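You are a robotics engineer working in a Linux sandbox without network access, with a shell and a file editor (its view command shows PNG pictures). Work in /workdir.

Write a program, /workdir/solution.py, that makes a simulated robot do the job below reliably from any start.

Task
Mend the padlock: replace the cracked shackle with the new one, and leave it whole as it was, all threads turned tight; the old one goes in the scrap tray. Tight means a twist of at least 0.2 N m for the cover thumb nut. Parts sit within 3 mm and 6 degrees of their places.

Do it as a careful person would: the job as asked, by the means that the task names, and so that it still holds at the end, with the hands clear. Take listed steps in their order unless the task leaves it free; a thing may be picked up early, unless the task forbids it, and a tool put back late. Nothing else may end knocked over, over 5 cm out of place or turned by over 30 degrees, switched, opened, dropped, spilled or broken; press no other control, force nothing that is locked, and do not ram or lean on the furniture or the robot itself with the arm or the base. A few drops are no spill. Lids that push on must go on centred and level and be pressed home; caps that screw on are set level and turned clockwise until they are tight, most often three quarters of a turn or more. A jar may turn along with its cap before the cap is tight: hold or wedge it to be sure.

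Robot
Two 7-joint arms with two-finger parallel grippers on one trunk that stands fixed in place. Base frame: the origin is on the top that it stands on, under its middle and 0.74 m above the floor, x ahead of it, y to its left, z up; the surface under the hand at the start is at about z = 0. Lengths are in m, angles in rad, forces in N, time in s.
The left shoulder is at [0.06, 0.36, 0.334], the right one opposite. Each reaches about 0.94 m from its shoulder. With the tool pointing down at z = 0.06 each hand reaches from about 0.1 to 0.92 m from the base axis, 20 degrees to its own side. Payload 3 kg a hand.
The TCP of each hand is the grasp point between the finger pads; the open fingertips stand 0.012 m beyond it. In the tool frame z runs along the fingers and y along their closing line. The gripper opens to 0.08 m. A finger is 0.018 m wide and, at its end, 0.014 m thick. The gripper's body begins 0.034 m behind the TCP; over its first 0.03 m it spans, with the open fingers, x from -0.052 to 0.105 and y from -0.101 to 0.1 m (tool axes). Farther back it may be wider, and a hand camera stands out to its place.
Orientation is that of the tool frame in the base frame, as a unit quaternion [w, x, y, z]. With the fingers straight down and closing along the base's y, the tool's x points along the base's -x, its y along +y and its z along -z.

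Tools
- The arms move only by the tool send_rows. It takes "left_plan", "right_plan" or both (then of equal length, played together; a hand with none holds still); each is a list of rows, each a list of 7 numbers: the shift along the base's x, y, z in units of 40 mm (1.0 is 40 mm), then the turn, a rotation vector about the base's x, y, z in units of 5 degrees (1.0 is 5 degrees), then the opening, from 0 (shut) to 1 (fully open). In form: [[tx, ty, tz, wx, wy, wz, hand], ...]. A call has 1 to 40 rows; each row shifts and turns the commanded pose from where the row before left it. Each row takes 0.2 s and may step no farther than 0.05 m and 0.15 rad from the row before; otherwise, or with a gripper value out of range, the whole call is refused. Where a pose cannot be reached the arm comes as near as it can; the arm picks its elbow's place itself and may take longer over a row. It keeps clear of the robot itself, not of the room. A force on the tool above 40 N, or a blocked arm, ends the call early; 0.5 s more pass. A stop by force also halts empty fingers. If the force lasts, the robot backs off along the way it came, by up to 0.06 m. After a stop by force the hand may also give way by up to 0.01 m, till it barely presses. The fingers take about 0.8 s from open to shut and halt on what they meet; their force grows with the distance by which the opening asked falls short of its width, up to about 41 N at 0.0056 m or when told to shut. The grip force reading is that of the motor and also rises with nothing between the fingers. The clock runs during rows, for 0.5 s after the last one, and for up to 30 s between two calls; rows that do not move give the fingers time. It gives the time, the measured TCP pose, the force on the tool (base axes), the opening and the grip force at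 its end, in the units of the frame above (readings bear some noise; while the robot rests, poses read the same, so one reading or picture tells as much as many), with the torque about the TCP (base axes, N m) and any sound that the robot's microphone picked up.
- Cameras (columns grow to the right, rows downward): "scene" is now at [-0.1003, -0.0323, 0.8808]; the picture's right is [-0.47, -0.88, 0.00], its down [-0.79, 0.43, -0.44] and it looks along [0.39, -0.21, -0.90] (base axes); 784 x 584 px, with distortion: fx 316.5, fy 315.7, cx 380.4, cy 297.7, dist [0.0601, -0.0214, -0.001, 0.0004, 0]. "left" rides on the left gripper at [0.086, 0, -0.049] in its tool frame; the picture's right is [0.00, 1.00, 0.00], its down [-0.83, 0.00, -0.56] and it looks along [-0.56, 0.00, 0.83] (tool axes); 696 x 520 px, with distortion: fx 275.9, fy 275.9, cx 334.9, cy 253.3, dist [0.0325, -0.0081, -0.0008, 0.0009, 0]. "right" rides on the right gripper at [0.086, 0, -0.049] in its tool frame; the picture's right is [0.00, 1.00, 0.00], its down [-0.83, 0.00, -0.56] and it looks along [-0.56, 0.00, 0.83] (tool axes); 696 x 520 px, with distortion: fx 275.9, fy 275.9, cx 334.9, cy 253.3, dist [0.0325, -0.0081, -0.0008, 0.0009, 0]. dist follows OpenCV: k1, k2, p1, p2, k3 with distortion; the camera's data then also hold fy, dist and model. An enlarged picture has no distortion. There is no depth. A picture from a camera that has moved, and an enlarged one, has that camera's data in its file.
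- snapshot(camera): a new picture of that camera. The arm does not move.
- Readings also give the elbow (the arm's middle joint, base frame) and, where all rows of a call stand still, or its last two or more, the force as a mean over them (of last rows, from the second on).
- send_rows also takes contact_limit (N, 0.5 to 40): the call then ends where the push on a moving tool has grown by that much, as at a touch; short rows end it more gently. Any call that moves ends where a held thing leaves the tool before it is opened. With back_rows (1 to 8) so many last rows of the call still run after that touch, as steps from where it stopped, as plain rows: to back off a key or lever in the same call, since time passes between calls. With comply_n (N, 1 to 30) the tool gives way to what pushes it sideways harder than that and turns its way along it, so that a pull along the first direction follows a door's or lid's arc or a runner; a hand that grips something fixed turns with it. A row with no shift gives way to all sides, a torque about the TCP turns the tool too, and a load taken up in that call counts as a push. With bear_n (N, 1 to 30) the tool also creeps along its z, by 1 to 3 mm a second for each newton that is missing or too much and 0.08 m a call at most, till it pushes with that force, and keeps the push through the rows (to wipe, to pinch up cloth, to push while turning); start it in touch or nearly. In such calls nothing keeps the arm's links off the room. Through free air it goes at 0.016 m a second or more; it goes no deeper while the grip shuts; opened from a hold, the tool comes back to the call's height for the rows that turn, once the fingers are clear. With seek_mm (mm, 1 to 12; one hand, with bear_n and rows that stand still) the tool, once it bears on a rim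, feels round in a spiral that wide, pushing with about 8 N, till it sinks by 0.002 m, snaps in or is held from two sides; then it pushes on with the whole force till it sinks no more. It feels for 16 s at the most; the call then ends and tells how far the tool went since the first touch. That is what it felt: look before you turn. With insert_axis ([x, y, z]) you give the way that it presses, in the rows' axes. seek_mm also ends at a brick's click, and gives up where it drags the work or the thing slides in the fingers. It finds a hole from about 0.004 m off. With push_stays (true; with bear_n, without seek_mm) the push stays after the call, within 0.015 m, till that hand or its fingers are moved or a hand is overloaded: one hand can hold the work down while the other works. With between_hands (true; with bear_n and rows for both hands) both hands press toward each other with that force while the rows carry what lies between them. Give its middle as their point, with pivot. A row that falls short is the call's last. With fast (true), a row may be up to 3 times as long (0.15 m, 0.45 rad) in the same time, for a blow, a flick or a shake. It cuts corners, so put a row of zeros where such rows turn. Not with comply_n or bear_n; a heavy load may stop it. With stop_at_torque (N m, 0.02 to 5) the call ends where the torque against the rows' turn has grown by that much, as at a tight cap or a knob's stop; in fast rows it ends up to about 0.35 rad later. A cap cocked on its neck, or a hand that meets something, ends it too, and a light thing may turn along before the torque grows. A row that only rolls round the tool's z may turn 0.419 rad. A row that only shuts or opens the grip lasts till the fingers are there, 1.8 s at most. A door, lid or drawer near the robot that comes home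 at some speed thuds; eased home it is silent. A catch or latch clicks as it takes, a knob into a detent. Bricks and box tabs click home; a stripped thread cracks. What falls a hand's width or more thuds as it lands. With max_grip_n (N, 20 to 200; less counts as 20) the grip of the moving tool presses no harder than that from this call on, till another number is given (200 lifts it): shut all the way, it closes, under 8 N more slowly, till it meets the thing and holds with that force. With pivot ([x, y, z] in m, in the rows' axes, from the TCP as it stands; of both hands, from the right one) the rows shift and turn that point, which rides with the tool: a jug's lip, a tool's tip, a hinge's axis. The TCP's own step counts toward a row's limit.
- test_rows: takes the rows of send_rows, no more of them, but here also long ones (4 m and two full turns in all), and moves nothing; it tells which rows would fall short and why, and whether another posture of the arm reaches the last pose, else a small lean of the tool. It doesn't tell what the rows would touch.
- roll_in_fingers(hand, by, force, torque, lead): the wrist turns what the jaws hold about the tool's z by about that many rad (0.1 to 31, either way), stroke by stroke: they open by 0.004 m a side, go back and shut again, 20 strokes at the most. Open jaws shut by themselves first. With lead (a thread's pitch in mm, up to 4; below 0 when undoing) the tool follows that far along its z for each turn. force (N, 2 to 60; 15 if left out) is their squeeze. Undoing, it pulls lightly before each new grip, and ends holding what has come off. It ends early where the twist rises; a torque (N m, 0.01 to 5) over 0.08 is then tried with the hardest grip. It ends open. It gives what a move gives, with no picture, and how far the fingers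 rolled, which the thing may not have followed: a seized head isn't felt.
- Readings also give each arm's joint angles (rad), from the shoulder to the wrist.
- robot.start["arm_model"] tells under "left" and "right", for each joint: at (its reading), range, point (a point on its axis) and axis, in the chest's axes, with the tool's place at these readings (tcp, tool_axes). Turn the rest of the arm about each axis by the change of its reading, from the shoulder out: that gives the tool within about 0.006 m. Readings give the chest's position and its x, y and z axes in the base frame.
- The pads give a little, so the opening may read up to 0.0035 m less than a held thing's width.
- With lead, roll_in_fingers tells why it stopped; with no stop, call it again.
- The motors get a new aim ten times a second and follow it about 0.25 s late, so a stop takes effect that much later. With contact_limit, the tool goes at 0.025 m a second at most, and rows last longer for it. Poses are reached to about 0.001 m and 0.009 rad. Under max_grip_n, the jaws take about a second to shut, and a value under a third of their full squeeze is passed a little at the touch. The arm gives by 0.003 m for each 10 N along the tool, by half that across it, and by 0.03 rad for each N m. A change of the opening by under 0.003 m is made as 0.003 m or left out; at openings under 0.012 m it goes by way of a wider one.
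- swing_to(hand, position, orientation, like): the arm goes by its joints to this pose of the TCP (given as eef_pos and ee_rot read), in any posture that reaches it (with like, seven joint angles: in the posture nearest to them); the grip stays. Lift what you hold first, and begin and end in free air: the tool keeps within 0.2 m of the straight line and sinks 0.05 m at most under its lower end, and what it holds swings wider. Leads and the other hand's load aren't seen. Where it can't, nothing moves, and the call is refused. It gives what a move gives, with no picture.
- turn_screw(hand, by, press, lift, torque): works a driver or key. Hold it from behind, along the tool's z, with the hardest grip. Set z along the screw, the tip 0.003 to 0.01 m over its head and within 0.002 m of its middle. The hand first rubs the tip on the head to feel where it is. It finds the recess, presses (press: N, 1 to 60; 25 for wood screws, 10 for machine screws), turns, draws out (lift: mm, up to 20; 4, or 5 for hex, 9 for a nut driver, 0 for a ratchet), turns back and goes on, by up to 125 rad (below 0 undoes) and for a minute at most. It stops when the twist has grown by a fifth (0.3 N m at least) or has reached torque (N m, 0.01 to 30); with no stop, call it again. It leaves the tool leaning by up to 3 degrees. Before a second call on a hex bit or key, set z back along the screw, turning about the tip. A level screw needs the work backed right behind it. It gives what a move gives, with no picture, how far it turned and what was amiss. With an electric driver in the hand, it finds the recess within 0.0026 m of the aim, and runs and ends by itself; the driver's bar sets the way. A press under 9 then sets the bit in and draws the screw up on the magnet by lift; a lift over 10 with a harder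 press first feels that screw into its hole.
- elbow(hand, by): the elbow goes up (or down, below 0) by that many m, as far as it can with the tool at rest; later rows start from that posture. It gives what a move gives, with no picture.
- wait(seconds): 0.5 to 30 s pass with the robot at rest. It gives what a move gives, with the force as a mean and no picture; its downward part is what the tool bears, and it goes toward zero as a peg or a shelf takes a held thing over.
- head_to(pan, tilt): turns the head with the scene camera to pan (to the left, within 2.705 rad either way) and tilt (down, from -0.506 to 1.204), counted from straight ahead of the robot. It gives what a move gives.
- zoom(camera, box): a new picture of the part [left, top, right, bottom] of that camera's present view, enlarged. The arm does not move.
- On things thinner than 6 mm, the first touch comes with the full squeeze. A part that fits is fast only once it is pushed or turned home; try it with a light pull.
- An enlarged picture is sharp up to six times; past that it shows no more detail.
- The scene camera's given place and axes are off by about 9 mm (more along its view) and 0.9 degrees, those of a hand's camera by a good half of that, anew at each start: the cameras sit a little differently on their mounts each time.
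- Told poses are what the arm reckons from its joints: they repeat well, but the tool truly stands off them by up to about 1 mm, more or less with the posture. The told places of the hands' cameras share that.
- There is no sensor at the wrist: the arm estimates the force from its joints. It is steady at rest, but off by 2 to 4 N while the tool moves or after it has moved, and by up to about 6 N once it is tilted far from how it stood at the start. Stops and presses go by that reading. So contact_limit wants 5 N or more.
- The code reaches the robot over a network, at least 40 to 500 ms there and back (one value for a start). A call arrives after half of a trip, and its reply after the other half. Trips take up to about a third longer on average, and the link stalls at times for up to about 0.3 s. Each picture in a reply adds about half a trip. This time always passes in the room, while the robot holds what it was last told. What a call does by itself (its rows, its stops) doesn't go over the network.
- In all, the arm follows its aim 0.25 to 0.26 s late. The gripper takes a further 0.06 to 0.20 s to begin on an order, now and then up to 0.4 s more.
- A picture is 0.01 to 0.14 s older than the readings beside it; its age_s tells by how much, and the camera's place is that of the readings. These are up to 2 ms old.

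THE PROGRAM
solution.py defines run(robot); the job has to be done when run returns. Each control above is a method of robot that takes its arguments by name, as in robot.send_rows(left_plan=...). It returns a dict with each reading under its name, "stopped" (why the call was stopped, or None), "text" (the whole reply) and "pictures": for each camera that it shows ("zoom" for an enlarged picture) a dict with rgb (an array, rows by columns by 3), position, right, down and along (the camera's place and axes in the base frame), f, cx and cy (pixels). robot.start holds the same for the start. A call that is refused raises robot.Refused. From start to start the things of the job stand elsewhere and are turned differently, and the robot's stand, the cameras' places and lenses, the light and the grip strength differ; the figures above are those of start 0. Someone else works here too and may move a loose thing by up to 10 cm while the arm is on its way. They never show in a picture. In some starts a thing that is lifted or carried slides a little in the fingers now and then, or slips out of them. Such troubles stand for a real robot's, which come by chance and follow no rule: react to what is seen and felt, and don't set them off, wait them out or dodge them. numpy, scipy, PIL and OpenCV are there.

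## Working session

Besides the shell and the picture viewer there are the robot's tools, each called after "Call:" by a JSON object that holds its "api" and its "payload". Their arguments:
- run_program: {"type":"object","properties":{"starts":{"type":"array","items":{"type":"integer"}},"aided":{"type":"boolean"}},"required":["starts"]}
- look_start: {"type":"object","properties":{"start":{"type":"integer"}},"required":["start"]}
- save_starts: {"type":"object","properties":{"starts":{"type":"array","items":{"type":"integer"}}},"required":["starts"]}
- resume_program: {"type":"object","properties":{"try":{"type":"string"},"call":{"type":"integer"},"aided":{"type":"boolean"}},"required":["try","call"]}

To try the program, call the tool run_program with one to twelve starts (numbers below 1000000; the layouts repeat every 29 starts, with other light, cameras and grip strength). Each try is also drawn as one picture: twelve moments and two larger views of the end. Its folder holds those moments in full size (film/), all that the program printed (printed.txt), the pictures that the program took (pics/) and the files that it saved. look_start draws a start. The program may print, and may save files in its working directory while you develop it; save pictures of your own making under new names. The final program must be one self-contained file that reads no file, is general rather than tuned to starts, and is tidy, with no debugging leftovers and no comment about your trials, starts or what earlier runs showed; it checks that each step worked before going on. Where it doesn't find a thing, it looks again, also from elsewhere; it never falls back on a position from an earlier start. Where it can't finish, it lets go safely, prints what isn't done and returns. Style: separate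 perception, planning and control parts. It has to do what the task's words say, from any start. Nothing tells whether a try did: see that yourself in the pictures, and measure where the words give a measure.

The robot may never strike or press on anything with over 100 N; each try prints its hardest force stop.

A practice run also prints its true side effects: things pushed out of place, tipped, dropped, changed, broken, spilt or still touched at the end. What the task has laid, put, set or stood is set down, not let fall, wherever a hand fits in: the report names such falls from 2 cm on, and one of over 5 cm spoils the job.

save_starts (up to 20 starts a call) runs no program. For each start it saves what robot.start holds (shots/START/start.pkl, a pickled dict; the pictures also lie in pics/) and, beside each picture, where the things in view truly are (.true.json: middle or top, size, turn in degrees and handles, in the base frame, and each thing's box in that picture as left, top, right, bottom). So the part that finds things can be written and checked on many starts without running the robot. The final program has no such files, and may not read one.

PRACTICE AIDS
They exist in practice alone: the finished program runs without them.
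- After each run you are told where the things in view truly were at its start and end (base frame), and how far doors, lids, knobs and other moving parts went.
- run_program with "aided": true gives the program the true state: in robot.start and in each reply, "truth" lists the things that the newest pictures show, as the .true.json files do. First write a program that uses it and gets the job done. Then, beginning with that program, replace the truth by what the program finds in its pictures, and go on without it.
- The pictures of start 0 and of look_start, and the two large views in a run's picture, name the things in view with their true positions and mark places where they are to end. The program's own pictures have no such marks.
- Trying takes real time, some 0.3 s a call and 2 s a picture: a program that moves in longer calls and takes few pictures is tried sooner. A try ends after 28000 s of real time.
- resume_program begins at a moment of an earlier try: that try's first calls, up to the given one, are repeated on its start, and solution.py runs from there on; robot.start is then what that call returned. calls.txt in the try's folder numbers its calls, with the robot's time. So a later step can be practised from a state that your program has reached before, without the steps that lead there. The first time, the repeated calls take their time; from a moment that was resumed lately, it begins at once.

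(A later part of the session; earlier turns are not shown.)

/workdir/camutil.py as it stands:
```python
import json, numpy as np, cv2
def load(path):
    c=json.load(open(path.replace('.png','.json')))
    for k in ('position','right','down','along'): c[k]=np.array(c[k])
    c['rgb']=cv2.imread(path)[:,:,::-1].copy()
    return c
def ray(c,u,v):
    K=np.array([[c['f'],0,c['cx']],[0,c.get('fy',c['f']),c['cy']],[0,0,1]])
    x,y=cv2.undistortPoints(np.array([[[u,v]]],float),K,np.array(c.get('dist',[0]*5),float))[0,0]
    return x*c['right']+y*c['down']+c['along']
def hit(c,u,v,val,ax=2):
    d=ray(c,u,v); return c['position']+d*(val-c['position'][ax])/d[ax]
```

```bash
cd /workdir; cat src/20_perception.py
```

```text
# ---------------------------------------------------------------------------------------------
# Perception: pictures
# ---------------------------------------------------------------------------------------------


class View:
    """A picture and its camera's pose, which is the reported one unless a better one is given."""

    def __init__(self, picture, camera=None):
        axes = np.stack([picture["right"], picture["down"], picture["along"]], axis=1)
        reported = pose(picture["position"], rotation=Rotation.from_matrix(axes).as_matrix())
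        self.camera = reported if camera is None else camera
        self.focal = np.array([picture["f"], picture.get("fy", picture["f"])], float)
        self.centre = np.array([picture["cx"], picture["cy"]], float)
        self.distortion = np.array(picture.get("dist", np.zeros(5)), float)
        self.rgb = cv2.GaussianBlur(np.asarray(picture["rgb"], np.float32), (0, 0), 0.9)
        self.size = np.array(self.rgb.shape[1::-1])

    def project(self, points, camera=None):
        q = apply(inverse(self.camera if camera is None else camera), points)
        depth = np.maximum(q[..., 2], 1e-3)
        x, y = np.clip(q[..., 0] / depth, -2, 2), np.clip(q[..., 1] / depth, -2, 2)
        k1, k2, p1, p2, k3 = self.distortion
        r2 = x * x + y * y
        near = np.minimum(r2, 3.0)
        radial = 1 + near * (k1 + near * (k2 + near * k3))
        u = x * radial + 2 * p1 * x * y + p2 * (r2 + 2 * x * x)
        v = y * radial + 2 * p2 * x * y + p1 * (r2 + 2 * y * y)
        return np.stack([u, v], axis=-1) * self.focal + self.centre

    def shows(self, pixels, margin=2):
        return np.all((pixels >= margin) & (pixels <= self.size - 1 - margin), axis=-1)

    def pixels_per_metre(self, point):
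        return self.focal[0] / max(apply(inverse(self.camera), point)[2], 0.02)

    def box_round(self, point, radius):
        """The part of the picture that shows a level circle, in the picture's proportions."""
        rim = arc(point, radius, spacing=radius / 4)[0]
        pixels = np.clip(self.project(np.concatenate([rim, rim + 8 * MM * UP])), 0, self.size)
        low, high = pixels.min(axis=0), pixels.max(axis=0)
        extent = np.clip(np.max((high - low) / self.size), 1 / 6, 1) * self.size
        corner = np.clip((low + high - extent) / 2, 0, self.size - extent)
        return [int(v) for v in (*corner, *(corner + extent))]

    def colours_at(self, points):
        return sample(self.rgb, self.project(points)[None])[0]


def sample(image, pixels):
    pixels = pixels.astype(np.float32)
    return cv2.remap(image, pixels[..., 0], pixels[..., 1], cv2.INTER_LINEAR,
                     borderMode=cv2.BORDER_REPLICATE)


class TopView:
    """A picture redrawn from above on the plane at height z; rows follow x, columns y."""

    def __init__(self, view, low, high, z, step=MM):
        self.low, self.z, self.step = np.array(low[:2], float), z, step
        x, y = np.meshgrid(np.arange(low[0], high[0], step), np.arange(low[1], high[1], step),
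                           indexing="ij")
        pixels = view.project(np.stack([x, y, np.full_like(x, z)], axis=-1))
        blur = 0.4 * step * view.pixels_per_metre([x.mean(), y.mean(), z])
        self.rgb = sample(cv2.GaussianBlur(view.rgb, (0, 0), max(blur, 0.3)), pixels)
        self.seen = view.shows(pixels)

    def point(self, row, column):
        return np.array([*(self.low + self.step * np.array([row, column])), self.z])

    def matches(self, feature, marks, yaws, count):
        """The best places of a pattern, as (score, pose). `marks` pairs points with weights."""
        feature = np.where(self.seen, feature, 0).astype(np.float32)
        points = np.concatenate([p for p, _ in marks])
        weights = np.concatenate([np.full(len(p), w / len(p)) for p, w in marks])
        half = int(np.linalg.norm(points[:, :2], axis=1).max() / self.step) + 2
        best = np.full(feature.shape, -np.inf, np.float32)
        best_yaw = np.zeros(feature.shape)
        for yaw in yaws:
            cells = np.rint(apply(pose(yaw=yaw), points)[:, :2] / self.step).astype(int) + half
            kernel = np.zeros((2 * half + 1, 2 * half + 1), np.float32)
            np.add.at(kernel, tuple(cells.T), weights)
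            score = cv2.filter2D(feature, -1, kernel, borderType=cv2.BORDER_CONSTANT)
            best_yaw[score > best] = yaw
            best = np.maximum(best, score)
        found = []
        for _ in range(count):
            row, column = np.unravel_index(np.argmax(best), best.shape)
            found.append((float(best[row, column]),
                          pose(self.point(row, column), best_yaw[row, column])))
            cv2.circle(best, (int(column), int(row)), int(12 * MM / self.step), -1e9, -1)
        return found


def ramp(value, low, high):
    """0 at `low`, 1 at `high`, linear between them."""
    return np.clip((value - low) / (high - low), 0, 1)


def brightness(rgb):
    return np.log(rgb.mean(axis=-1) + 25)


def colour_ratios(rgb):
    """Green over red and blue over green."""
    red, green, blue = np.moveaxis(rgb + 4, -1, 0)
    return green / red, blue / green


def brassiness(rgb):
    """Yellow, or the white of brass that mirrors a lamp."""
    green, blue = colour_ratios(rgb)
    yellow = ramp(green, 0.60, 0.70) * ramp(blue, 0.68, 0.52) * ramp(rgb[..., 0], 35, 60)
    return np.maximum(yellow, ramp(rgb[..., :2].min(axis=-1), 205, 235))


def redness(rgb):
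    green, blue = colour_ratios(rgb)
    return ramp(green, 0.60, 0.45) * ramp(blue, 0.55, 0.70)


def greyness(rgb):
    return ramp((rgb[..., 2] + 4) / (rgb[..., 0] + 4), 0.45, 0.62)


def disc(diameter):
    width = int(np.clip(2 * (diameter // 2) + 1, 3, 41))
    return cv2.getStructuringElement(cv2.MORPH_ELLIPSE, (width, width))


# ---------------------------------------------------------------------------------------------
# Perception: models of the parts
#
# In a part's frame x points to the shackle's bow, y to the long leg and z up, as in the whole
# lock. The origin is the middle of the top face, or for a shackle the centre of its bow.
# ---------------------------------------------------------------------------------------------

# How far a fit may move a part: along its x, y and z, and about these axes.
FREE = np.array([0.02, 0.02, 0.02, 0.3, 0.3, 0.3])
UPRIGHT = np.array([0.02, 0.02, 0.01, 1e-3, 1e-3, 1e-4])
LYING = np.array([0.02, 0.02, 1e-5, 1e-4, 1e-4, 0.3])
UNMOVED = np.array([2e-5, 2e-5, 2e-5, 5e-4, 5e-4, 5e-4])


@dataclass
class Edges:
    """Points on a part's edges, the way along the edge and the way to its brighter side."""

    points: np.ndarray
    along: np.ndarray
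    bright: np.ndarray
    group: np.ndarray     # a part is recognised when each of its groups above 0 is seen

    @staticmethod
    def of(points, along, bright, group=1):
        n = len(points)
        return Edges(points, np.broadcast_to(along, (n, 3)), np.broadcast_to(bright, (n, 3)),
                     np.broadcast_to(group, n))

    @staticmethod
    def joined(parts):
        return Edges(*(np.concatenate(column) for column in zip(*(vars(p).values() for p in parts))))

    def where(self, keep):
        return Edges(*(column[keep] for column in vars(self).values()))


def line(start, end, spacing=MM):
    start, end = np.array(start, float), np.array(end, float)
    n = max(1, round(np.linalg.norm(end - start) / spacing))
    return start + (end - start) * ((np.arange(n) + 0.5) / n)[:, None]


def arc(centre, radius, start=0.0, end=2 * np.pi, spacing=MM):
    """Points on a level arc, and their outward directions."""
    n = max(3, round(radius * (end - start) / spacing))
    angles = start + (end - start) * (np.arange(n) + 0.5) / n
    outward = np.stack([np.cos(angles), np.sin(angles), np.zeros(n)], axis=1)
    return np.array(centre) + radius * outward, outward


def rounded_rectangle(half_x, half_y, radius, spacing=1.5 * MM):
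    """Points on the outline of a level rounded rectangle, and their outward directions."""
    points, outward = [], []
    for quarter in range(4):
        turn = pose(yaw=quarter * np.pi / 2)
        a, b = (half_x, half_y) if quarter % 2 == 0 else (half_y, half_x)
        side = line((a, radius - b, 0), (a, b - radius, 0), spacing)
        corner, radial = arc((a - radius, b - radius, 0), radius, 0, np.pi / 2, spacing)
        points.append(apply(turn, np.concatenate([side, corner])))
        outward.append(apply(turn, np.concatenate([np.tile([1, 0, 0], (len(side), 1)), radial])))
    return np.concatenate(points), np.concatenate(outward)


def grid(low, high, spacing, z=0.0):
    """Points that fill a level rectangle, its border included."""
    axes = [np.linspace(a, b, int(np.ceil((b - a) / spacing)) + 1) for a, b in zip(low, high)]
    x, y = np.meshgrid(*axes)
    return np.stack([x.ravel(), y.ravel(), np.full(x.size, z)], axis=1)


def dark_slab_outline(half_x, half_y, radius, thickness, eye, group=0):
    """A dark slab's silhouette: the top rim on the far sides, the bottom rim on the near ones."""
    points, outward = rounded_rectangle(half_x, half_y, radius)
    near = np.sum((eye - points) * outward, axis=1) > 0
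    points = points - thickness * near[:, None] * UP
    return Edges.of(points, np.cross(UP, outward), outward, group), near


def bright_stroke(start, end, width, spacing=0.8 * MM):
    points = line(start, end, spacing)
    along = unit(np.subtract(end, start))
    sides = (np.cross(UP, along), -np.cross(UP, along))
    return Edges.joined([Edges.of(points + side * width / 2, along, -side) for side in sides])


class Part:
    """What the search and the fit need to know of a part."""

    name = ""
    rest_height = 0.0     # of the origin over the surface that the part lies on
    size = 0.0            # the radius of a sphere round `middle` that holds the part
    middle = np.zeros(3)
    yaws = np.radians(np.arange(-180, 180, 5))
    freedom = FREE
    edge_step = 0.12      # the least step in shade that counts as an edge
    tolerance = 0.6 * MM  # how far an edge may lie from the model's
    least_support = 0.5   # the share of its edges that has to be seen
    flat_bonus = 0.04     # the support that a fit may lose by being laid flat
    reaches = np.array([4, 4, 3, 2, 1.5, 1, 0.7, 0.7]) * MM  # how far each round of a fit looks
    leans = [(0.2, 0, 0), (-0.2, 0, 0), (0, 0.2, 0), (0, -0.2, 0)]  # further starts for a poor fit

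    def shade(self, rgb, scale, colour=None):
        """The picture in which edges are looked for; `scale` is in pixels per metre."""
        return brightness(rgb)

    def face_colour(self, view, T):
        return None

    def variants(self, T):
        """The poses that a place found from above may stand for."""
        return [T]

    def looks_right(self, view, T):
        """False where the outline fits but the surface is another part's."""
        return True


class Nut(Part):
    name = "thumb nut"
    radius, face_radius, hole_radius, height = 13 * MM, 12 * MM, 3.7 * MM, 13 * MM
    rest_height = height
    size = 17 * MM
    middle = np.array([0, 0, -height / 2])
    yaws = [0.0]
    least_support = 0.6

    def edges(self, eye):
        rim, outward = arc((0, 0, 0), self.face_radius, spacing=0.8 * MM)
        hole, radial = arc((0, 0, 0), self.hole_radius, spacing=0.8 * MM)
        return Edges.joined([Edges.of(rim, np.cross(UP, outward), -outward),
                             Edges.of(hole, np.cross(UP, radial), radial, group=0)])

    def face_colour(self, view, T):
        """For each pixel, the face's colour in the same direction from its middle."""
        ring = apply(T, arc((0, 0, 0), 9 * MM, spacing=1.5 * MM)[0])
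        centre = view.project(T[:3, 3])
        rows, columns = np.indices(view.rgb.shape[:2])
        bearings = np.arctan2(rows - centre[1], columns - centre[0])
        ring_bearings = np.arctan2(*(view.project(ring) - centre).T[::-1])
        return np.stack([np.interp(bearings, ring_bearings, channel, period=2 * np.pi)
                         for channel in view.colours_at(ring).T], axis=-1).astype(np.float32)

    def shade(self, rgb, scale, colour=None):
        unlike = np.linalg.norm(rgb - colour, axis=-1) / (np.linalg.norm(colour, axis=-1) + 20)
        return -0.5 * np.tanh(unlike / 0.2)

    def pattern(self, top):
        face = np.concatenate([arc((0, 0, 0), r * MM)[0] for r in (6, 8, 10.5)])
        return brassiness(top.rgb), [(face, 1), (arc((0, 0, 0), 16 * MM)[0], -0.6),
                                     (arc((0, 0, 0), 1.5 * MM)[0], -0.2)]

    def body(self):
        ring = np.concatenate([arc((0, 0, 0), r * MM, spacing=3 * MM)[0] for r in (4, 9, 13)])
        return np.concatenate([ring, ring - self.height * UP])


class Cover(Part):
    name = "cover"
    half_x, half_y, corner, thickness = 28 * MM, 38 * MM, 7 * MM, 8 * MM
    rest_height = thickness
    size = 47 * MM
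    middle = np.array([0, 0, -thickness / 2])
    # The straight strokes of the raised lettering: from (x, y), to (x, y) and width, in mm.
    strokes = [(5.2, 25.3, 13.7, 25.3, 1.8), (13.15, 24.2, 13.15, 21.5, 1.5),
               (9.85, 24.2, 9.85, 21.6, 1.5), (5.2, 19.5, 13.7, 19.5, 1.8),
               (13.15, 18.4, 13.15, 15.4, 1.5), (9.85, 18.4, 9.85, 15.6, 1.5),
               (5.75, 18.4, 5.75, 15.3, 1.5), (5.2, 13.3, 13.7, 13.3, 1.8),
               (5.2, 6.2, 11.5, 6.2, 1.7), (7.4, -0.55, 13.7, -0.55, 1.7),
               (11.6, 4.4, 7.3, 1.3, 1.7), (6.7, -3.3, 13.7, -3.3, 1.8),
               (5.75, -4.4, 5.75, -8.0, 1.5), (5.2, -19.4, 13.7, -19.4, 1.8),
               (10.6, -21.6, 13.4, -24.2, 1.7), (8.5, -21.7, 5.6, -24.7, 1.8)]
    relief = 0.5 * MM

    def __init__(self):
        parts = [bright_stroke((a * MM, b * MM, self.relief), (c * MM, d * MM, self.relief), w * MM)
                 for a, b, c, d, w in self.strokes]
        for radius, side in ((4.6 * MM, -1), (2.85 * MM, 1)):
            ring, outward = arc((9.45 * MM, -12.8 * MM, self.relief), radius)
            parts.append(Edges.of(ring, np.cross(UP, outward), side * outward))
        self.lettering = Edges.joined(parts)

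    def edges(self, eye):
        outline, _ = dark_slab_outline(self.half_x, self.half_y, self.corner, self.thickness, eye)
        return Edges.joined([self.lettering, outline])

    def pattern(self, top):
        light = brightness(top.rgb)
        light = light - np.median(light[top.seen])
        inside = np.concatenate([grid((-24 * MM, -33 * MM), (1 * MM, 33 * MM), 2 * MM),
                                 grid((17 * MM, -33 * MM), (24 * MM, 33 * MM), 2 * MM)])
        rim, _ = rounded_rectangle(self.half_x - 2 * MM, self.half_y - 2 * MM, self.corner)
        around, _ = rounded_rectangle(self.half_x + 4 * MM, self.half_y + 4 * MM, self.corner)
        letters = self.lettering.points + 0.9 * MM * self.lettering.bright
        return ramp(light, -0.1, -0.7), [(inside, 0.7), (rim, 0.6), (around, -0.7), (letters, -0.3)]

    def variants(self, T):
        return [T, T @ pose(yaw=np.pi)]

    def body(self):
        top = grid((-self.half_x, -self.half_y), (self.half_x, self.half_y), 4 * MM)
        return np.concatenate([top, top - self.thickness * UP])


class Case(Part):
    name = "case"
    half_x, half_y, corner, thickness = 27 * MM, 37 * MM, 6 * MM, 16 * MM
    rest_height = thickness
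    size = 47 * MM
    stud = np.array([-11 * MM, 0, 17 * MM])
    pin = np.array([20.3 * MM, 0, 7 * MM])

    def edges(self, eye):
        outline, near = dark_slab_outline(self.half_x, self.half_y, self.corner, 0, eye)
        x, y = outline.points[:, 0], np.abs(outline.points[:, 1])
        groove = (x > 0) & (y > 14 * MM) & (y < 30 * MM)
        bar = [bright_stroke((8.5 * MM, -15 * MM, 0), (8.5 * MM, 15 * MM, 0), 9 * MM),
               bright_stroke((4.6 * MM, 0, 0), (12.4 * MM, 0, 0), 32.5 * MM, 0.5 * MM)]
        return Edges.joined(bar + [outline.where(~near & ~groove)])

    def shade(self, rgb, scale, colour=None):
        return brightness(rgb) + 0.5 * brassiness(rgb)

    def body(self):
        top = grid((-self.half_x, -self.half_y), (self.half_x, self.half_y), 4 * MM)
        posts = [arc(self.stud, 3 * MM)[0], arc(self.pin, 2.5 * MM)[0]]
        return np.concatenate([top, *posts])


class Tray(Part):
    name = "scrap tray"
    half, wall, height = np.array([70, 55]) * MM, 4 * MM, 24 * MM
    rest_height = height
    size = 90 * MM
    middle = np.array([0, 0, -height / 2])
    floor = pose((0, 0, wall - height))
    yaws = np.radians(np.arange(-90, 90, 5))
    freedom = LYING
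    tolerance = 2 * MM
    reaches = np.array([12, 12, 9, 6, 4, 3, 2, 2]) * MM
    leans = []

    def edges(self, eye):
        return dark_slab_outline(*self.half, 4 * MM, self.height, eye, group=1)[0]

    def shade(self, rgb, scale, colour=None):
        return -redness(rgb)

    def pattern(self, top):
        inside, around = (rounded_rectangle(*(self.half + side * 8 * MM), MM)[0] for side in (-1, 1))
        return redness(top.rgb), [(inside, 1), (around, -0.7)]

    def body(self):
        rims = [rounded_rectangle(*(self.half - inset), MM)[0] for inset in (0, self.wall / 2, self.wall)]
        return np.concatenate([*rims, apply(self.floor, grid(-self.half, self.half, 4 * MM))])


class Shackle(Part):
    """A U of round wire."""

    bow, wire, long_leg, short_leg = 22 * MM, 5 * MM, 62.5 * MM, 48.5 * MM
    rest_height = wire
    size = 52 * MM
    middle = np.array([-17 * MM, 0, 0])
    reaches = np.array([7, 6, 5, 4, 3, 2, 1.5, 1, 1]) * MM

    def __init__(self):
        bow, radial = arc((0, 0, 0), self.bow, -np.pi / 2, np.pi / 2, 1.5 * MM)
        long = line((-self.long_leg, self.bow, 0), (0, self.bow, 0), 1.5 * MM)
        short = line((-self.short_leg, -self.bow, 0), (0, -self.bow, 0), 1.5 * MM)
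        self.axis = np.concatenate([bow, long, short])
        self.outward = np.concatenate([radial, np.tile([0, 1, 0], (len(long), 1)),
                                       np.tile([0, -1, 0], (len(short), 1))])
        self.limb = np.repeat([1, 2, 3], [len(bow), len(long), len(short)])
        self.ends = np.array([[-self.long_leg, self.bow, 0], [-self.short_leg, -self.bow, 0]])

    def visible_angle(self, side, facing, reach):
        """How far round from the line of sight the wire stands out from its background."""
        return np.full(len(side), np.pi / 2)

    def edges(self, eye):
        along = np.cross(UP, self.outward)
        sight = unit(eye - self.axis)
        across = sight - along * np.sum(sight * along, axis=1, keepdims=True)
        facing = unit(across)
        parts = []
        for side in (np.cross(along, facing), np.cross(facing, along)):
            angle = self.visible_angle(side, facing, np.linalg.norm(across, axis=1))[:, None]
            normal = np.cos(angle) * facing + np.sin(angle) * side
            parts.append(Edges.of(self.axis + self.wire * normal, along, -side, self.limb))
        for end in self.ends:
            lean = np.arctan2(eye[1] - end[1], eye[2] - end[2])
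            angles = lean / 2 + np.linspace(-0.55, 0.55, 15)
            normal = np.stack([np.zeros(15), np.sin(angles), np.cos(angles)], axis=1)
            along = np.cross([1, 0, 0], normal)
            parts.append(Edges.of(end + self.wire * normal, along, [1, 0, 0], group=0))
        return Edges.joined(parts)

    def pattern(self, top):
        shade = self.shade(top.rgb, 1 / top.step)
        ridge = ramp(cv2.morphologyEx(shade, cv2.MORPH_TOPHAT, disc(16 * MM / top.step)), 0.05, 0.45)
        beside = np.concatenate([self.axis + s * 9 * MM * self.outward for s in (1, -1)])
        beyond = np.concatenate([line(e - [4 * MM, 0, 0], e - [12 * MM, 0, 0]) for e in self.ends])
        return ridge, [(self.axis, 1), (beside, -0.7), (beyond, -0.2)]

    def body(self):
        offsets = (self.outward, -self.outward, UP, -UP)
        return np.concatenate([self.axis + self.wire * offset for offset in offsets])

    def spottiness(self, view, T):
        """How much the colour changes along the legs."""
        changes = []
        for end in self.ends:
            for side in (-2.5 * MM, 0, 2.5 * MM):
                strip = line(end + [4 * MM, side, 4 * MM], [-10 * MM, end[1] + side, 4 * MM])
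                blue = np.log(view.colours_at(apply(T, strip))[:, 2] + 15)
                changes.append(np.abs(blue[3:] - blue[:-3]))
        return float(np.median(np.concatenate(changes)))


class NewShackle(Shackle):
    """Polished wire shows as a bright band where it mirrors what is above the horizon."""

    name = "new shackle"
    horizon = -0.08       # the sine of the lowest mirrored ray that is still bright
    tolerance = 0.8 * MM
    least_support = 0.6

    def visible_angle(self, side, facing, reach):
        lean = np.arctan2(side[:, 2], facing[:, 2])
        return np.clip((lean + np.arccos(np.clip(self.horizon / reach, -1, 1))) / 2, 0, np.pi / 2)

    def shade(self, rgb, scale, colour=None):
        return np.log(cv2.morphologyEx(rgb[..., 2], cv2.MORPH_CLOSE, disc(5 * MM * scale)) + 40)

    def looks_right(self, view, T):
        return self.spottiness(view, T) < 0.09


class NewShackleInCase(NewShackle):
    """In their grooves the legs mirror the case's dark walls, which narrows the bright band."""

    def __init__(self):
        super().__init__()
        self.horizon = np.where(self.axis[:, 0] < -14 * MM, 0.44, NewShackle.horizon)


class OldShackle(Shackle):
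    """Rusty wire shows by its spots."""

    name = "cracked shackle"
    tolerance = 1.6 * MM
    edge_step = 0.03
    least_support = 0.45
    flat_bonus = 0.25

    def shade(self, rgb, scale, colour=None):
        blue, spot = np.log(rgb[..., 2] + 15), disc(5 * MM * scale)
        spots = (cv2.morphologyEx(blue, cv2.MORPH_CLOSE, spot)
                 - cv2.morphologyEx(blue, cv2.MORPH_OPEN, spot))
        spots = cv2.morphologyEx(ramp(spots, 0.08, 0.35), cv2.MORPH_CLOSE, spot)
        return 0.6 * cv2.GaussianBlur(spots, (0, 0), max(0.5, 0.6 * MM * scale))

    def looks_right(self, view, T):
        return self.spottiness(view, T) > 0.04


NUT, COVER, CASE, NEW_SHACKLE, OLD_SHACKLE = Nut(), Cover(), Case(), NewShackle(), OldShackle()
NEW_SHACKLE_IN_CASE, TRAY = NewShackleInCase(), Tray()

# Where the parts sit in the whole lock, in the frame of its case.
SEAT = {
    COVER: pose((0, 0, COVER.thickness)),
    NUT: pose((CASE.stud[0], 0, COVER.thickness + NUT.height)),
    NEW_SHACKLE: pose((41.2 * MM, 0, -6 * MM)),
    OLD_SHACKLE: pose((41.2 * MM, 0, -6 * MM)),
}
THREAD_LENGTH, THREAD_PITCH = 6 * MM, 1 * MM    # a loose nut rests that far over its seat

# The repair board, in a frame on the table under its middle, turned as the lock on it is.
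BOARD_TOP = 11 * MM
BOARD_HALF = np.array([0.10, 0.24])
CASE_ON_BOARD = pose((-22 * MM, 0, BOARD_TOP + CASE.rest_height))
TRAY_ON_BOARD = pose((-2 * MM, -172 * MM, BOARD_TOP + TRAY.rest_height))
RAILS = pose((0, 160 * MM, 19 * MM))          # the middle between their tops
BOARD_BOXES = MM * np.array([                 # x from, x to, y from, y to, top
    (-100, 100, -240, 240, 11),
    (-25, -19, 128, 192, 19), (19, 25, 128, 192, 19),                      # rails
    (-40, -4, 38, 48, 20), (-40, -4, -48, -38, 20),                        # blocks beside the lock,
    (-60, -50, 16, 32, 20), (-60, -50, -32, -16, 20),                      # behind it
    (6, 24, 13, 31, 16), (6, 24, -31, -13, 16)])                           # and under its shackle


# ---------------------------------------------------------------------------------------------
# Perception: fitting models to the edges in pictures
# ---------------------------------------------------------------------------------------------


@dataclass
class Match:
    """Edge points of one part in one view, with the picture's edges that belong to them."""

    edges: Edges
    pixels: np.ndarray
    normals: np.ndarray
    weights: np.ndarray
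    scale: float          # pixels per metre


def match_edges(view, camera, part, T, shade, reach):
    """Look across each of the part's edges, `reach` far, for the likeliest edge of the picture."""
    edges = part.edges(apply(inverse(T), camera[:3, 3]))
    pixels = view.project(apply(T, edges.points), camera)
    keep = view.shows(pixels, 4)
    edges, pixels = edges.where(keep), pixels[keep]
    scale = view.pixels_per_metre(T[:3, 3])
    if len(pixels) == 0:
        return Match(edges, pixels, pixels, np.zeros(0), scale)
    along = unit(view.project(apply(T, edges.points + 0.2 * MM * edges.along), camera) - pixels)
    bright = view.project(apply(T, edges.points + 0.2 * MM * edges.bright), camera) - pixels
    normals = along[:, ::-1] * [1, -1]
    normals *= np.where(np.sum(normals * bright, axis=1) < 0, -1, 1)[:, None]

    radius = max(2, int(round(max(reach, 1.2 * part.tolerance) * scale)))
    offsets = np.arange(-radius - 3, radius + 4)
    across = pixels[:, None] + offsets[None, :, None] * normals[:, None]
    profile = np.mean([sample(shade, across + s * along[:, None]) for s in (-1.5, 0, 1.5)], axis=0)
    steps = 0.75 * (profile[:, 4:] - profile[:, :-4] + profile[:, 3:-1] - profile[:, 1:-3])
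    before, here, after = steps[:, :-2], steps[:, 1:-1], steps[:, 2:]
    offsets = offsets[3:-3]
    merit = np.where((here >= before) & (here > after) & (here > part.edge_step), here, 0)
    best = np.argmax(np.sqrt(merit) * np.exp(-0.7 * (offsets / radius) ** 2), axis=1)
    pick = np.arange(len(best)), best
    curve = np.minimum(before[pick] - 2 * here[pick] + after[pick], -1e-6)
    offset = offsets[best] + np.clip(0.5 * (before[pick] - after[pick]) / curve, -0.5, 0.5)
    weights = np.minimum(merit[pick] / (2.5 * part.edge_step), 1)
    return Match(edges, pixels + offset[:, None] * normals, normals, weights, scale)


def misfit(view, camera, T, match):
    """How far each edge point lies from its edge in the picture, in metres."""
    pixels = view.project(apply(T, match.edges.points), camera)
    return np.sum((pixels - match.pixels) * match.normals, axis=1) / match.scale


def adjust(sightings, scene, spread, reaches):
    """Fit parameters to pictures, and tell which share of each sighting's edges was found.

    `sightings` pairs views with parts; `scene(x)` gives for each the pose of the camera and that
    of the part; `spread` is how far each parameter is expected to lie from zero.
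    """
    x = np.zeros(len(spread))
    for stage, reach in enumerate(reaches):
        poses = scene(x)
        if stage in (0, len(reaches) // 2):
            shades = [part.shade(view.rgb, view.pixels_per_metre(T[:3, 3]), part.face_colour(view, T))
                      for (view, part), (_, T) in zip(sightings, poses)]
        matches = [match_edges(view, camera, part, T, shade, reach)
                   for (view, part), (camera, T), shade in zip(sightings, poses, shades)]
        weights = np.concatenate([m.weights for m in matches])
        softness = np.concatenate([np.full(len(m.weights), max(0.35 * reach, 0.7 / m.scale))
                                   for m in matches])

        def errors(v):
            return np.concatenate([misfit(view, camera, T, m) for (view, _), (camera, T), m
                                   in zip(sightings, scene(v), matches)])

        error = errors(x)
        slope = np.stack([(errors(x + 1e-5 * e) - error) / 1e-5 for e in np.eye(len(x))], axis=1)
        step = np.zeros(len(x))
        for _ in range(5):
            trust = weights / (1 + ((error + slope @ step) / softness) ** 2) ** 2 / (3 * softness) ** 2
            normal = slope.T @ (trust[:, None] * slope) + np.diag(spread ** -2.0)
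            step = -np.linalg.solve(normal, slope.T @ (trust * error) + x / spread ** 2)
        x = x + step
    support = []
    for (view, part), (camera, T), m in zip(sightings, scene(x), matches):
        close = np.abs(misfit(view, camera, T, m)) < max(part.tolerance, 1.2 / m.scale)
        support.append(share_found(close & (m.weights > 0), m.edges.group))
    return x, support


def share_found(found, group):
    """Between the share found of all telling edges and that of the worst group of them."""
    if np.sum(group > 0) < 30:
        return 0.0
    worst = min(found[group == g].mean() for g in np.unique(group[group > 0]))
    return float(found[group > 0].mean() + worst) / 2


@dataclass
class Fit:
    pose: np.ndarray
    support: float
    views: list
    flat: bool = False


def fit_part(views, part, guess, spread=FREE, near=False):
    """The pose of one part that fits its edges in these views; with `near`, close to the guess."""
    pivot = pose(part.middle)

    def placed(x):
        return guess @ pivot @ twist(x) @ inverse(pivot)

    x, support = adjust([(view, part) for view in views],
                        lambda x: [(view.camera, placed(x)) for view in views],
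                        spread, part.reaches[-4:] if near else part.reaches)
    return Fit(placed(x), min(support), views)


def search_part(view, part, low, high, surface=BOARD_TOP, count=3, yaws=None):
    """Places in a region where the picture looks like the part lying on a surface."""
    border = part.size + 10 * MM
    top = TopView(view, np.array(low[:2]) - border, np.array(high[:2]) + border,
                  surface + part.rest_height)
    if top.seen.mean() < 0.05:
        return []
    feature, marks = part.pattern(top)
    return top.matches(feature, marks, part.yaws if yaws is None else yaws, count)
```

```bash
cd /workdir; awk '$1>205 && $1<560' runs/022_start21/log.txt | grep -v "follow_part\|   ?\|   \. " | cut -c1-170 | head -70
```

```text
 206.4 sink True goal (146.7 -30.9 56.5) yaw 95.5 off [ 0.7 -0.5 -0.4]
 210.8    # 143 zoom {'camera': 'left', 'box': [292, 331, 437, 440]}
 210.8       TRUTH padlock cover [0.159, -0.03, 0.031] -89.0 0
 210.8       TRUTH cover thumb nut [0.148, -0.031, 0.048] -16.0 0
 210.8 fit_leaning thumb nut 1 views (146.4 -30.6 55.8) yaw -0.7 tilt 0.2 sup 0.79
 210.8 review_load IN HAND True seen (-0.8 0.2 -1.4) yaw 0.0 tilt 0.2 | held (0.0 0.0 -2.5) yaw 0.0 tilt 0.0
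 213.0    # 145 zoom {'camera': 'left', 'box': [291, 332, 439, 443]}
 213.0       TRUTH padlock cover [0.159, -0.03, 0.031] -90.0 0
 213.0       TRUTH cover thumb nut [0.149, -0.03, 0.056] -16.0 0
 213.0 fit_leaning thumb nut 1 views (146.9 -30.5 63.8) yaw -1.0 tilt 0.3 sup 0.79
 213.0 review_load IN HAND True seen (-0.8 0.2 -1.4) yaw 0.0 tilt 0.2 | held (0.0 0.0 -2.5) yaw 0.0 tilt 0.0
 213.0 plan_places 34 ['(254.0 -89.5 19.0) yaw -29.9', '(254.0 -95.4 19.0) yaw 0.1', '(135.2 64.9 19.0) yaw 30.1']
 213.0 plan_places 116 ['(153.0 59.0 24.0) yaw 0.1', '(206.3 53.1 24.0) yaw 0.1', '(242.0 11.6 24.0) yaw 0.1']
 217.3 PRINT Trying again: the thumb nut slipped out of the fingers.
 220.6    # 152 zoom {'camera': 'left', 'box': [219, 54, 499, 263]}
 220.6       TRUTH cover thumb nut [0.15, 0.05, 0.018] 16.0 180
 220.6 fit_leaning thumb nut 1 views (149.6 49.9 22.4) yaw 1.2 tilt 1.4 sup 0.98
 220.6 recognise thumb nut -> (149.2 49.9 24.0) yaw 1.2 tilt 0.0 sup 0.97 flat 
 220.6 examine thumb nut 1 views (149.2 49.9 24.0) yaw 1.2 tilt 0.0 sup 0.97 flat
 220.6 locate === thumb nut (149.2 49.9 24.0) yaw 1.2 tilt 0.0 sup 0.97 flat
 222.9    # 155 zoom {'camera': 'left', 'box': [158, 0, 572, 309]}
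 222.9 fit_leaning cover 1 views (158.4 -30.5 35.0) yaw 0.5 tilt 0.7 sup 0.95
 222.9 recognise cover -> (158.9 -30.3 34.0) yaw 0.5 tilt 0.0 sup 0.96 flat 
 222.9 examine cover 1 views (158.9 -30.3 34.0) yaw 0.5 tilt 0.0 sup 0.96 flat
 222.9 locate === cover (158.9 -30.3 34.0) yaw 0.5 tilt 0.0 sup 0.96 flat
 222.9 plan_grips cover ['[0. 0. 0.] w56 0.00 (158.9 -30.3 40.0) yaw -89.5', '[0. 4. 0.] w56 0.33 (158.8 -26.3 40.0) yaw -89.5', '[ 0. -4.  0.] w56 0.33 (158.9 -34.3 40.0
 226.6    # 158 zoom {'camera': 'left', 'box': [219, 162, 500, 372]}
 226.6 fit_leaning cover 2 views (158.2 -30.5 35.0) yaw 0.5 tilt 0.5 sup 0.96
 226.6 recognise cover -> (158.2 -30.6 35.0) yaw 0.7 tilt 0.0 sup 0.95 flat 
 226.6 examine cover 2 views (158.2 -30.6 35.0) yaw 0.7 tilt 0.0 sup 0.95 flat
 235.2 sink True goal (158.2 -30.6 41.0) yaw -89.3 off [-0.6 -0.2  0.6]
 236.6    # 165 zoom {'camera': 'left', 'box': [184, 214, 555, 491]}
 236.6       TRUTH padlock cover [0.158, -0.03, 0.031] -90.0 0
 236.6 fit_leaning cover 1 views (158.0 -30.9 35.2) yaw 0.4 tilt 0.7 sup 0.95
 236.6 review_load IN HAND True seen (0.2 0.3 -6.3) yaw 89.8 tilt 0.3 | held (-0.1 0.0 -6.5) yaw 90.0 tilt 0.0
 238.4    # 167 zoom {'camera': 'left', 'box': [185, 215, 556, 492]}
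 238.4       TRUTH padlock cover [0.158, -0.03, 0.039] -90.0 0
 238.4 fit_leaning cover 1 views (157.9 -30.1 43.5) yaw 0.5 tilt 0.7 sup 0.95
 238.4 review_load IN HAND True seen (0.2 0.3 -6.3) yaw 89.8 tilt 0.3 | held (-0.1 0.0 -6.5) yaw 90.0 tilt 0.0
 238.4 plan_places 22 ['(254.0 -89.5 19.0) yaw -29.9', '(254.0 -95.4 19.0) yaw 0.1', '(99.5 130.2 19.0) yaw 0.1']
 243.3    # 170 zoom {'camera': 'left', 'box': [185, 216, 555, 492]}
 243.3       TRUTH padlock cover [0.254, -0.089, 0.033] -120.0 1
 243.3       TRUTH padlock case [0.158, -0.03, 0.028] -90.0 0
 243.3 fit_leaning cover 1 views (254.2 -89.7 37.1) yaw -30.0 tilt 0.5 sup 0.95
 243.3 review_load IN HAND True seen (0.2 0.3 -6.3) yaw 89.8 tilt 0.3 | held (-0.1 0.0 -6.5) yaw 90.0 tilt 0.0
 247.1 sink True goal (253.9 -89.6 22.5) yaw -119.9 off [-0.3 -0.1  3.4]
 250.6    # 177 zoom {'camera': 'left', 'box': [156, 0, 572, 310]}
 250.6       TRUTH padlock cover [0.254, -0.089, 0.015] -120.0 0
 250.6 fit_leaning cover 1 views (253.3 -89.7 18.7) yaw -30.1 tilt 0.7 sup 0.96
 250.6 recognise cover -> (253.2 -89.6 19.0) yaw -30.0 tilt 0.0 sup 0.96 flat 
 250.6 examine cover 1 views (253.2 -89.6 19.0) yaw -30.0 tilt 0.0 sup 0.96 flat
 250.6 locate === cover (253.2 -89.6 19.0) yaw -30.0 tilt 0.0 sup 0.96 flat
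 252.7    # 180 zoom {'camera': 'left', 'box': [155, 0, 580, 317]}
 252.7 measure_lock (158.0 -30.2 27.0) yaw 0.2 tilt 0.0
 252.7 examine cracked shackle 1 views (199.2 -30.1 21.0) yaw 0.2 tilt 0.0 sup 1.00 flat
 252.7 locate === cracked shackle (199.2 -30.1 21.0) yaw 0.2 tilt 0.0 sup 1.00 flat
 252.7 plan_grips cracked shackle ['[-1.  0.  0.] w54 0.00 (198.2 -30.1 29.5) yaw 0.2', '[-1.  0.  0.] w54 0.40 (198.2 -30.1 29.5) yaw -179.8', '[19.  9.  0.] w13 2.65 (2
 257.1    # 183 zoom {'camera': 'left', 'box': [182, 88, 545, 359]}
 257.1 measure_lock (158.0 -30.6 27.0) yaw 0.3 tilt 0.0
 257.1 examine cracked shackle 2 views (199.2 -30.3 21.0) yaw 0.3 tilt 0.0 sup 1.00 flat
 264.6 sink True goal (198.2 -30.3 29.5) yaw 0.3 off [-0.3  0.4 -0.1]
 266.3 review_load IN HAND False seen None | held (1.5 0.0 -8.5) yaw 0.0 tilt 0.0
 272.6    # 192 zoom {'camera': 'left', 'box': [0, 0, 696, 520]}
 272.6       TRUTH cracked shackle [0.178, -0.202, 0.048] -180.0 1
 272.6 fit_leaning scrap tray 1 views (178.3 -203.6 35.0) yaw -0.3 tilt 0.0 sup 0.77
 272.6 recognise scrap tray -> (178.3 -203.6 35.0) yaw -0.3 tilt 0.0 sup 0.77 flat 
 272.6 note_tray True (178.3 -203.6 35.0) yaw -0.3 tilt 0.0
 274.0 review_load IN HAND False seen None | held (1.5 0.0 -8.5) yaw 0.0 tilt 0.0
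 277.8 sink True goal (178.2 -219.1 25.5) yaw -90.3 off [-0.  -0.   3.3]
 281.9    # 205 zoom {'camera': 'left', 'box': [156, 53, 560, 355]}
```

```bash
cd /workdir; ls runs/022_start21/pics | sed -n 1,200p | tr '\n' ' ' | cut -c1-1500; cat dev.py | head -40; grep -n "TRUTH cover thumb nut" runs/*/log.txt | awk '$NF>20' | cut -c1-140 | awk -F: '{k=$1; if(!(k in s)){s[k]=1; print}}'
```

```text
000_left.json 000_left.png 000_right.json 000_right.png 000_scene.json 000_scene.png 006_scene.json 006_scene.png 011_zoom.json 011_zoom.png 015_zoom.json 015_zoom.png 018_zoom.json 018_zoom.png 022_zoom.json 022_zoom.png 025_zoom.json 025_zoom.png 029_zoom.json 029_zoom.png 032_zoom.json 032_zoom.png 039_scene.json 039_scene.png 040_zoom.json 040_zoom.png 041_zoom.json 041_zoom.png 046_zoom.json 046_zoom.png 052_scene.json 052_scene.png 057_zoom.json 057_zoom.png 061_zoom.json 061_zoom.png 064_zoom.json 064_zoom.png 068_zoom.json 068_zoom.png 071_zoom.json 071_zoom.png 075_zoom.json 075_zoom.png 078_zoom.json 078_zoom.png 082_zoom.json 082_zoom.png 086_zoom.json 086_zoom.png 158_zoom.json 158_zoom.png 161_zoom.json 161_zoom.png 172_zoom.json 172_zoom.png 175_zoom.json 175_zoom.png 182_zoom.json 182_zoom.png 185_zoom.json 185_zoom.png 189_zoom.json 189_zoom.png 196_zoom.json 196_zoom.png 198_zoom.json 198_zoom.png 202_zoom.json 202_zoom.png 209_zoom.json 209_zoom.png 213_zoom.json 213_zoom.png 216_zoom.json 216_zoom.png 226_zoom.json 226_zoom.png 240_zoom.json 240_zoom.png 247_zoom.json 247_zoom.png 254_scene.json 254_scene.png 258_zoom.json 258_zoom.png 261_zoom.json 261_zoom.png 269_zoom.json 269_zoom.png 272_zoom.json 272_zoom.png 273_zoom.json 273_zoom.png 276_zoom.json 276_zoom.png 287_zoom.json 287_zoom.png 290_zoom.json 290_zoom.png 297_zoom.json 297_zoom.png 300_zoom.json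 300_zoom.png 303_zoom.json 303_zoom.png 306_zoom.json 306_zoom.png 314_zoom.json 314_zoom.png 317
import glob, json, numpy as np, cv2
src=''.join(open(f).read()+'\n\n' for f in sorted(glob.glob('/workdir/src/[0-4]*.py')))
exec(compile(src,'src','exec'))
from camutil import load
def V(f,corr=None):
    v=View(load(f)); v.told=v.camera
    if corr is not None: v.camera=v.told@corr
    return v
def draw(view,items,gamma=0.7):
    im=(255*(np.clip(view.rgb,0,255)/255)**gamma).astype(np.uint8)[:,:,::-1].copy()
    for part,T in items:
        m=match_edges(view,view.camera,part,T,part.shade(view.rgb,view.pixels_per_metre(T[:3,3]),part.face_colour(view,T)),0.7*MM)
        if len(m.weights)==0: continue
        e=misfit(view,view.camera,T,m); px=view.project(apply(T,m.edges.points))
        for p,w,r in zip(px,m.weights,e):
            cv2.circle(im,tuple(np.rint(p*8).astype(int)),10,(0,255,0) if w>0 and abs(r)<max(part.tolerance,1.2/m.scale) else (0,0,255),-1,cv2.LINE_AA,3)
    return im
def sheet(ims,cols=3,w=600,out='/workdir/m.png'):
    h=int(w*0.75); ims=[cv2.resize(i,(w,h),interpolation=cv2.INTER_AREA) for i in ims]
    while len(ims)%cols: ims.append(np.zeros_like(ims[0]))
    cv2.imwrite(out,np.vstack([np.hstack(ims[i:i+cols]) for i in range(0,len(ims),cols)]))
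def ps(T):
    return '%s yaw %.1f tilt %.1f'%((T[:3,3]*1000).round(2),np.degrees(yaw_of(T)),np.degrees(tilt_of(T)))
import pickle as _pk, os as _os
def RV(d,n):
    """view of call n in a try's folder"""
    d='/workdir/runs/'+d+'/'
    calls=[int(l.split()[0]) for l in open(d+'calls.txt') if l.split()[-1] in ('zoom','snapshot')]
    fs=sorted((f for f in _os.listdir(d+'pics') if f.endswith('png') and not f.startswith('000')),key=lambda f:int(f.split('_')[0]))
    assert len(calls)==len(fs),(len(calls),len(fs))
    C=_pk.load(open(d+'corr.pkl','rb'))
    v=V(d+'pics/'+fs[calls.index(n)]); v.hand=C[n][1] if n in C else None
    if n in C: v.camera=v.told@C[n][0] if '/018_' in d else C[n][1]@C[n][0]
    return v
runs/022_start21/log.txt:205: 220.6       TRUTH cover thumb nut [0.15, 0.05, 0.018] 16.0 180
```

```bash
cd /workdir; grep -n "zoom\|TRUTH cover thumb nut\|examine thumb\|IN HAND" runs/022_start21/log.txt | awk -F: '$1>380' | cut -c1-150 | head -60; grep -c "thumb nut slipped" runs/*/log.txt | grep -v ":0"
```

```text
381: 340.2    # 252 zoom {'camera': 'right', 'box': [177, 125, 491, 360]}
392: 349.8    # 259 zoom {'camera': 'right', 'box': [135, 168, 531, 464]}
395: 349.8 review_load IN HAND True seen (0.1 0.2 -8.0) yaw 0.0 tilt 0.3 | held (0.6 0.0 -8.7) yaw 0.0 tilt 0.0
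397: 351.9    # 261 zoom {'camera': 'right', 'box': [133, 166, 534, 466]}
401: 351.9 review_load IN HAND True seen (0.1 0.2 -8.0) yaw 0.0 tilt 0.3 | held (0.6 0.0 -8.7) yaw 0.0 tilt 0.0
403: 358.9    # 264 zoom {'camera': 'right', 'box': [94, 0, 562, 349]}
407: 360.4    # 267 zoom {'camera': 'right', 'box': [134, 165, 536, 465]}
411: 360.4 review_load IN HAND True seen (0.1 0.2 -8.0) yaw 0.0 tilt 0.3 | held (0.6 0.0 -8.7) yaw 0.0 tilt 0.0
419: 370.6    # 274 zoom {'camera': 'right', 'box': [119, 0, 546, 319]}
425: 372.3    # 277 zoom {'camera': 'right', 'box': [124, 0, 544, 313]}
432: 375.1    # 280 zoom {'camera': 'right', 'box': [210, 184, 457, 369]}
442: 384.0    # 286 zoom {'camera': 'right', 'box': [177, 241, 492, 477]}
446: 384.0 review_load IN HAND True seen (0.4 0.0 -5.5) yaw -90.0 tilt 0.4 | held (0.1 0.0 -5.6) yaw -90.0 tilt 0.0
448: 385.8    # 288 zoom {'camera': 'right', 'box': [177, 242, 492, 478]}
452: 385.8 review_load IN HAND True seen (0.4 0.0 -5.5) yaw -90.0 tilt 0.4 | held (0.1 0.0 -5.6) yaw -90.0 tilt 0.0
454: 389.4    # 291 zoom {'camera': 'right', 'box': [119, 0, 539, 314]}
458: 391.3    # 294 zoom {'camera': 'right', 'box': [177, 243, 492, 478]}
462: 391.3 review_load IN HAND True seen (0.4 0.0 -5.5) yaw -90.0 tilt 0.4 | held (0.1 0.0 -5.6) yaw -90.0 tilt 0.0
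472: 403.6    # 303 zoom {'camera': 'right', 'box': [123, 0, 543, 314]}
479: 405.2    # 306 zoom {'camera': 'right', 'box': [214, 95, 450, 272]}
482: 405.2 examine thumb nut 1 views (149.3 48.9 24.0) yaw 1.2 tilt 0.0 sup 0.98 flat
486: 406.8    # 309 zoom {'camera': 'right', 'box': [276, 249, 394, 337]}
489: 406.8 examine thumb nut 2 views (149.8 49.9 21.6) yaw 1.2 tilt 0.3 sup 0.93
497: 416.6    # 316 zoom {'camera': 'right', 'box': [272, 334, 396, 426]}
500: 416.6 review_load IN HAND True seen (-0.1 0.1 -3.0) yaw -90.0 tilt 0.2 | held (-0.3 0.0 -3.0) yaw -90.0 tilt 0.3
502: 418.5    # 318 zoom {'camera': 'right', 'box': [272, 334, 396, 427]}
503: 418.5       TRUTH cover thumb nut [0.15, 0.05, 0.026] 16.0 180
506: 418.5 review_load IN HAND True seen (-0.1 0.1 -3.0) yaw -90.0 tilt 0.2 | held (-0.3 0.0 -3.0) yaw -90.0 tilt 0.3
508: 421.1    # 321 zoom {'camera': 'right', 'box': [124, 0, 540, 310]}
509: 421.1       TRUTH cover thumb nut [0.132, 0.026, 0.058] 41.0 180
512: 423.0    # 324 zoom {'camera': 'right', 'box': [272, 334, 397, 427]}
513: 423.0       TRUTH cover thumb nut [0.147, -0.03, 0.059] 42.0 180
516: 423.0 review_load IN HAND True seen (-0.1 0.1 -3.0) yaw -90.0 tilt 0.2 | held (-0.3 0.0 -3.0) yaw -90.0 tilt 0.3
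526: 434.5    # 333 zoom {'camera': 'right', 'box': [232, 179, 456, 347]}
527: 434.5       TRUTH cover thumb nut [0.147, -0.03, 0.042] 41.0 180
529: 440.3    # 336 zoom {'camera': 'right', 'box': [228, 220, 423, 366]}
533: 442.2    # 339 zoom {'camera': 'right', 'box': [215, 97, 451, 274]}
536: 442.2 examine thumb nut 1 views (145.8 -30.4 47.0) yaw 26.4 tilt 0.0 sup 0.98 flat
596: 519.5    # 396 zoom {'camera': 'right', 'box': [231, 174, 459, 344]}
598: 519.5       TRUTH cover thumb nut [0.147, -0.031, 0.042] 27.0 180
601: 525.3    # 399 zoom {'camera': 'right', 'box': [228, 224, 421, 368]}
606: 527.4    # 402 zoom {'camera': 'right', 'box': [216, 92, 455, 271]}
609: 527.4 examine thumb nut 1 views (145.9 -31.1 47.0) yaw 0.0 tilt 0.0 sup 0.99 flat
671: 606.5    # 461 zoom {'camera': 'right', 'box': [230, 176, 456, 345]}
673: 606.5       TRUTH cover thumb nut [0.147, -0.031, 0.042] 16.0 180
676: 612.4    # 464 zoom {'camera': 'right', 'box': [228, 221, 422, 366]}
681: 614.6    # 467 zoom {'camera': 'right', 'box': [213, 94, 452, 272]}
684: 614.6 examine thumb nut 1 views (145.4 -31.3 47.0) yaw 0.0 tilt 0.0 sup 0.99 flat
746: 697.1    # 526 zoom {'camera': 'right', 'box': [233, 175, 459, 344]}
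747: 697.1       TRUTH cover thumb nut [0.147, -0.031, 0.042] 3.0 180
749: 703.0    # 529 zoom {'camera': 'right', 'box': [231, 225, 423, 369]}
754: 705.1    # 532 zoom {'camera': 'right', 'box': [215, 95, 452, 272]}
757: 705.1 examine thumb nut 1 views (145.8 -31.4 47.0) yaw 0.0 tilt 0.0 sup 0.98 flat
817: 782.5    # 589 zoom {'camera': 'right', 'box': [232, 177, 458, 346]}
818: 782.5       TRUTH cover thumb nut [0.147, -0.031, 0.042] -7.0 180
820: 788.4    # 592 zoom {'camera': 'right', 'box': [226, 221, 422, 367]}
runs/022_start21/log.txt:1
runs/022_start6/log.txt:1
```

```bash
cd /workdir; grep -n "examine thumb nut" runs/022_start2*/log.txt runs/022_start6/log.txt | cut -c1-120 | head -8; grep -B3 "examine thumb nut 1 views" runs/022_start22/log.txt | grep zoom | head -3; grep -A8 "nut slipped" runs/022_start6/log.txt | cut -c1-150
```

```text
runs/022_start21/log.txt:208: 220.6 examine thumb nut 1 views (149.2 49.9 24.0) yaw 1.2 tilt 0.0 sup 0.97 flat
runs/022_start21/log.txt:482: 405.2 examine thumb nut 1 views (149.3 48.9 24.0) yaw 1.2 tilt 0.0 sup 0.98 flat
runs/022_start21/log.txt:489: 406.8 examine thumb nut 2 views (149.8 49.9 21.6) yaw 1.2 tilt 0.3 sup 0.93
runs/022_start21/log.txt:536: 442.2 examine thumb nut 1 views (145.8 -30.4 47.0) yaw 26.4 tilt 0.0 sup 0.98 flat
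runs/022_start21/log.txt:609: 527.4 examine thumb nut 1 views (145.9 -31.1 47.0) yaw 0.0 tilt 0.0 sup 0.99 flat
runs/022_start21/log.txt:684: 614.6 examine thumb nut 1 views (145.4 -31.3 47.0) yaw 0.0 tilt 0.0 sup 0.99 flat
runs/022_start21/log.txt:757: 705.1 examine thumb nut 1 views (145.8 -31.4 47.0) yaw 0.0 tilt 0.0 sup 0.98 flat
runs/022_start22/log.txt:237: 242.4 examine thumb nut 1 views (152.9 59.4 24.0) yaw -0.1 tilt 0.0 sup 0.95 flat
 441.1    # 371 zoom {'camera': 'right', 'box': [219, 70, 472, 259]}
 439.1 PRINT Trying again: the thumb nut slipped out of the fingers.
 440.2    . 311 r 1  (144.3 48.7 64.4) yaw 99.7 tilt 0.1 F [-1.5, 0.0, -0.4] Mz 0.0 gap 0.0101 0.2 q7 1  
 441.3    . 312 r 2  (144.6 48.7 89.7) yaw 99.7 tilt 0.1 F [-0.6, 0.1, 0.9] Mz -0.18 gap 0.0101 0.1 q7 -6  
 442.9    . 314 r 3  (136.5 93.0 87.8) yaw 99.7 tilt 0.1 F [-0.7, 1.1, -0.8] Mz -0.12 gap 0.0799 0.0 q7 -1  
 442.9    # 315 zoom {'camera': 'right', 'box': [218, 77, 453, 253]}
 442.9       TRUTH cover thumb nut [0.152, 0.06, 0.018] -95.0 0
 442.9 fit_leaning thumb nut 1 views (142.8 46.8 24.3) yaw 9.7 tilt 1.1 sup 0.11
 442.9 recognise thumb nut -> None 
 442.9 examine thumb nut 1 views None
```

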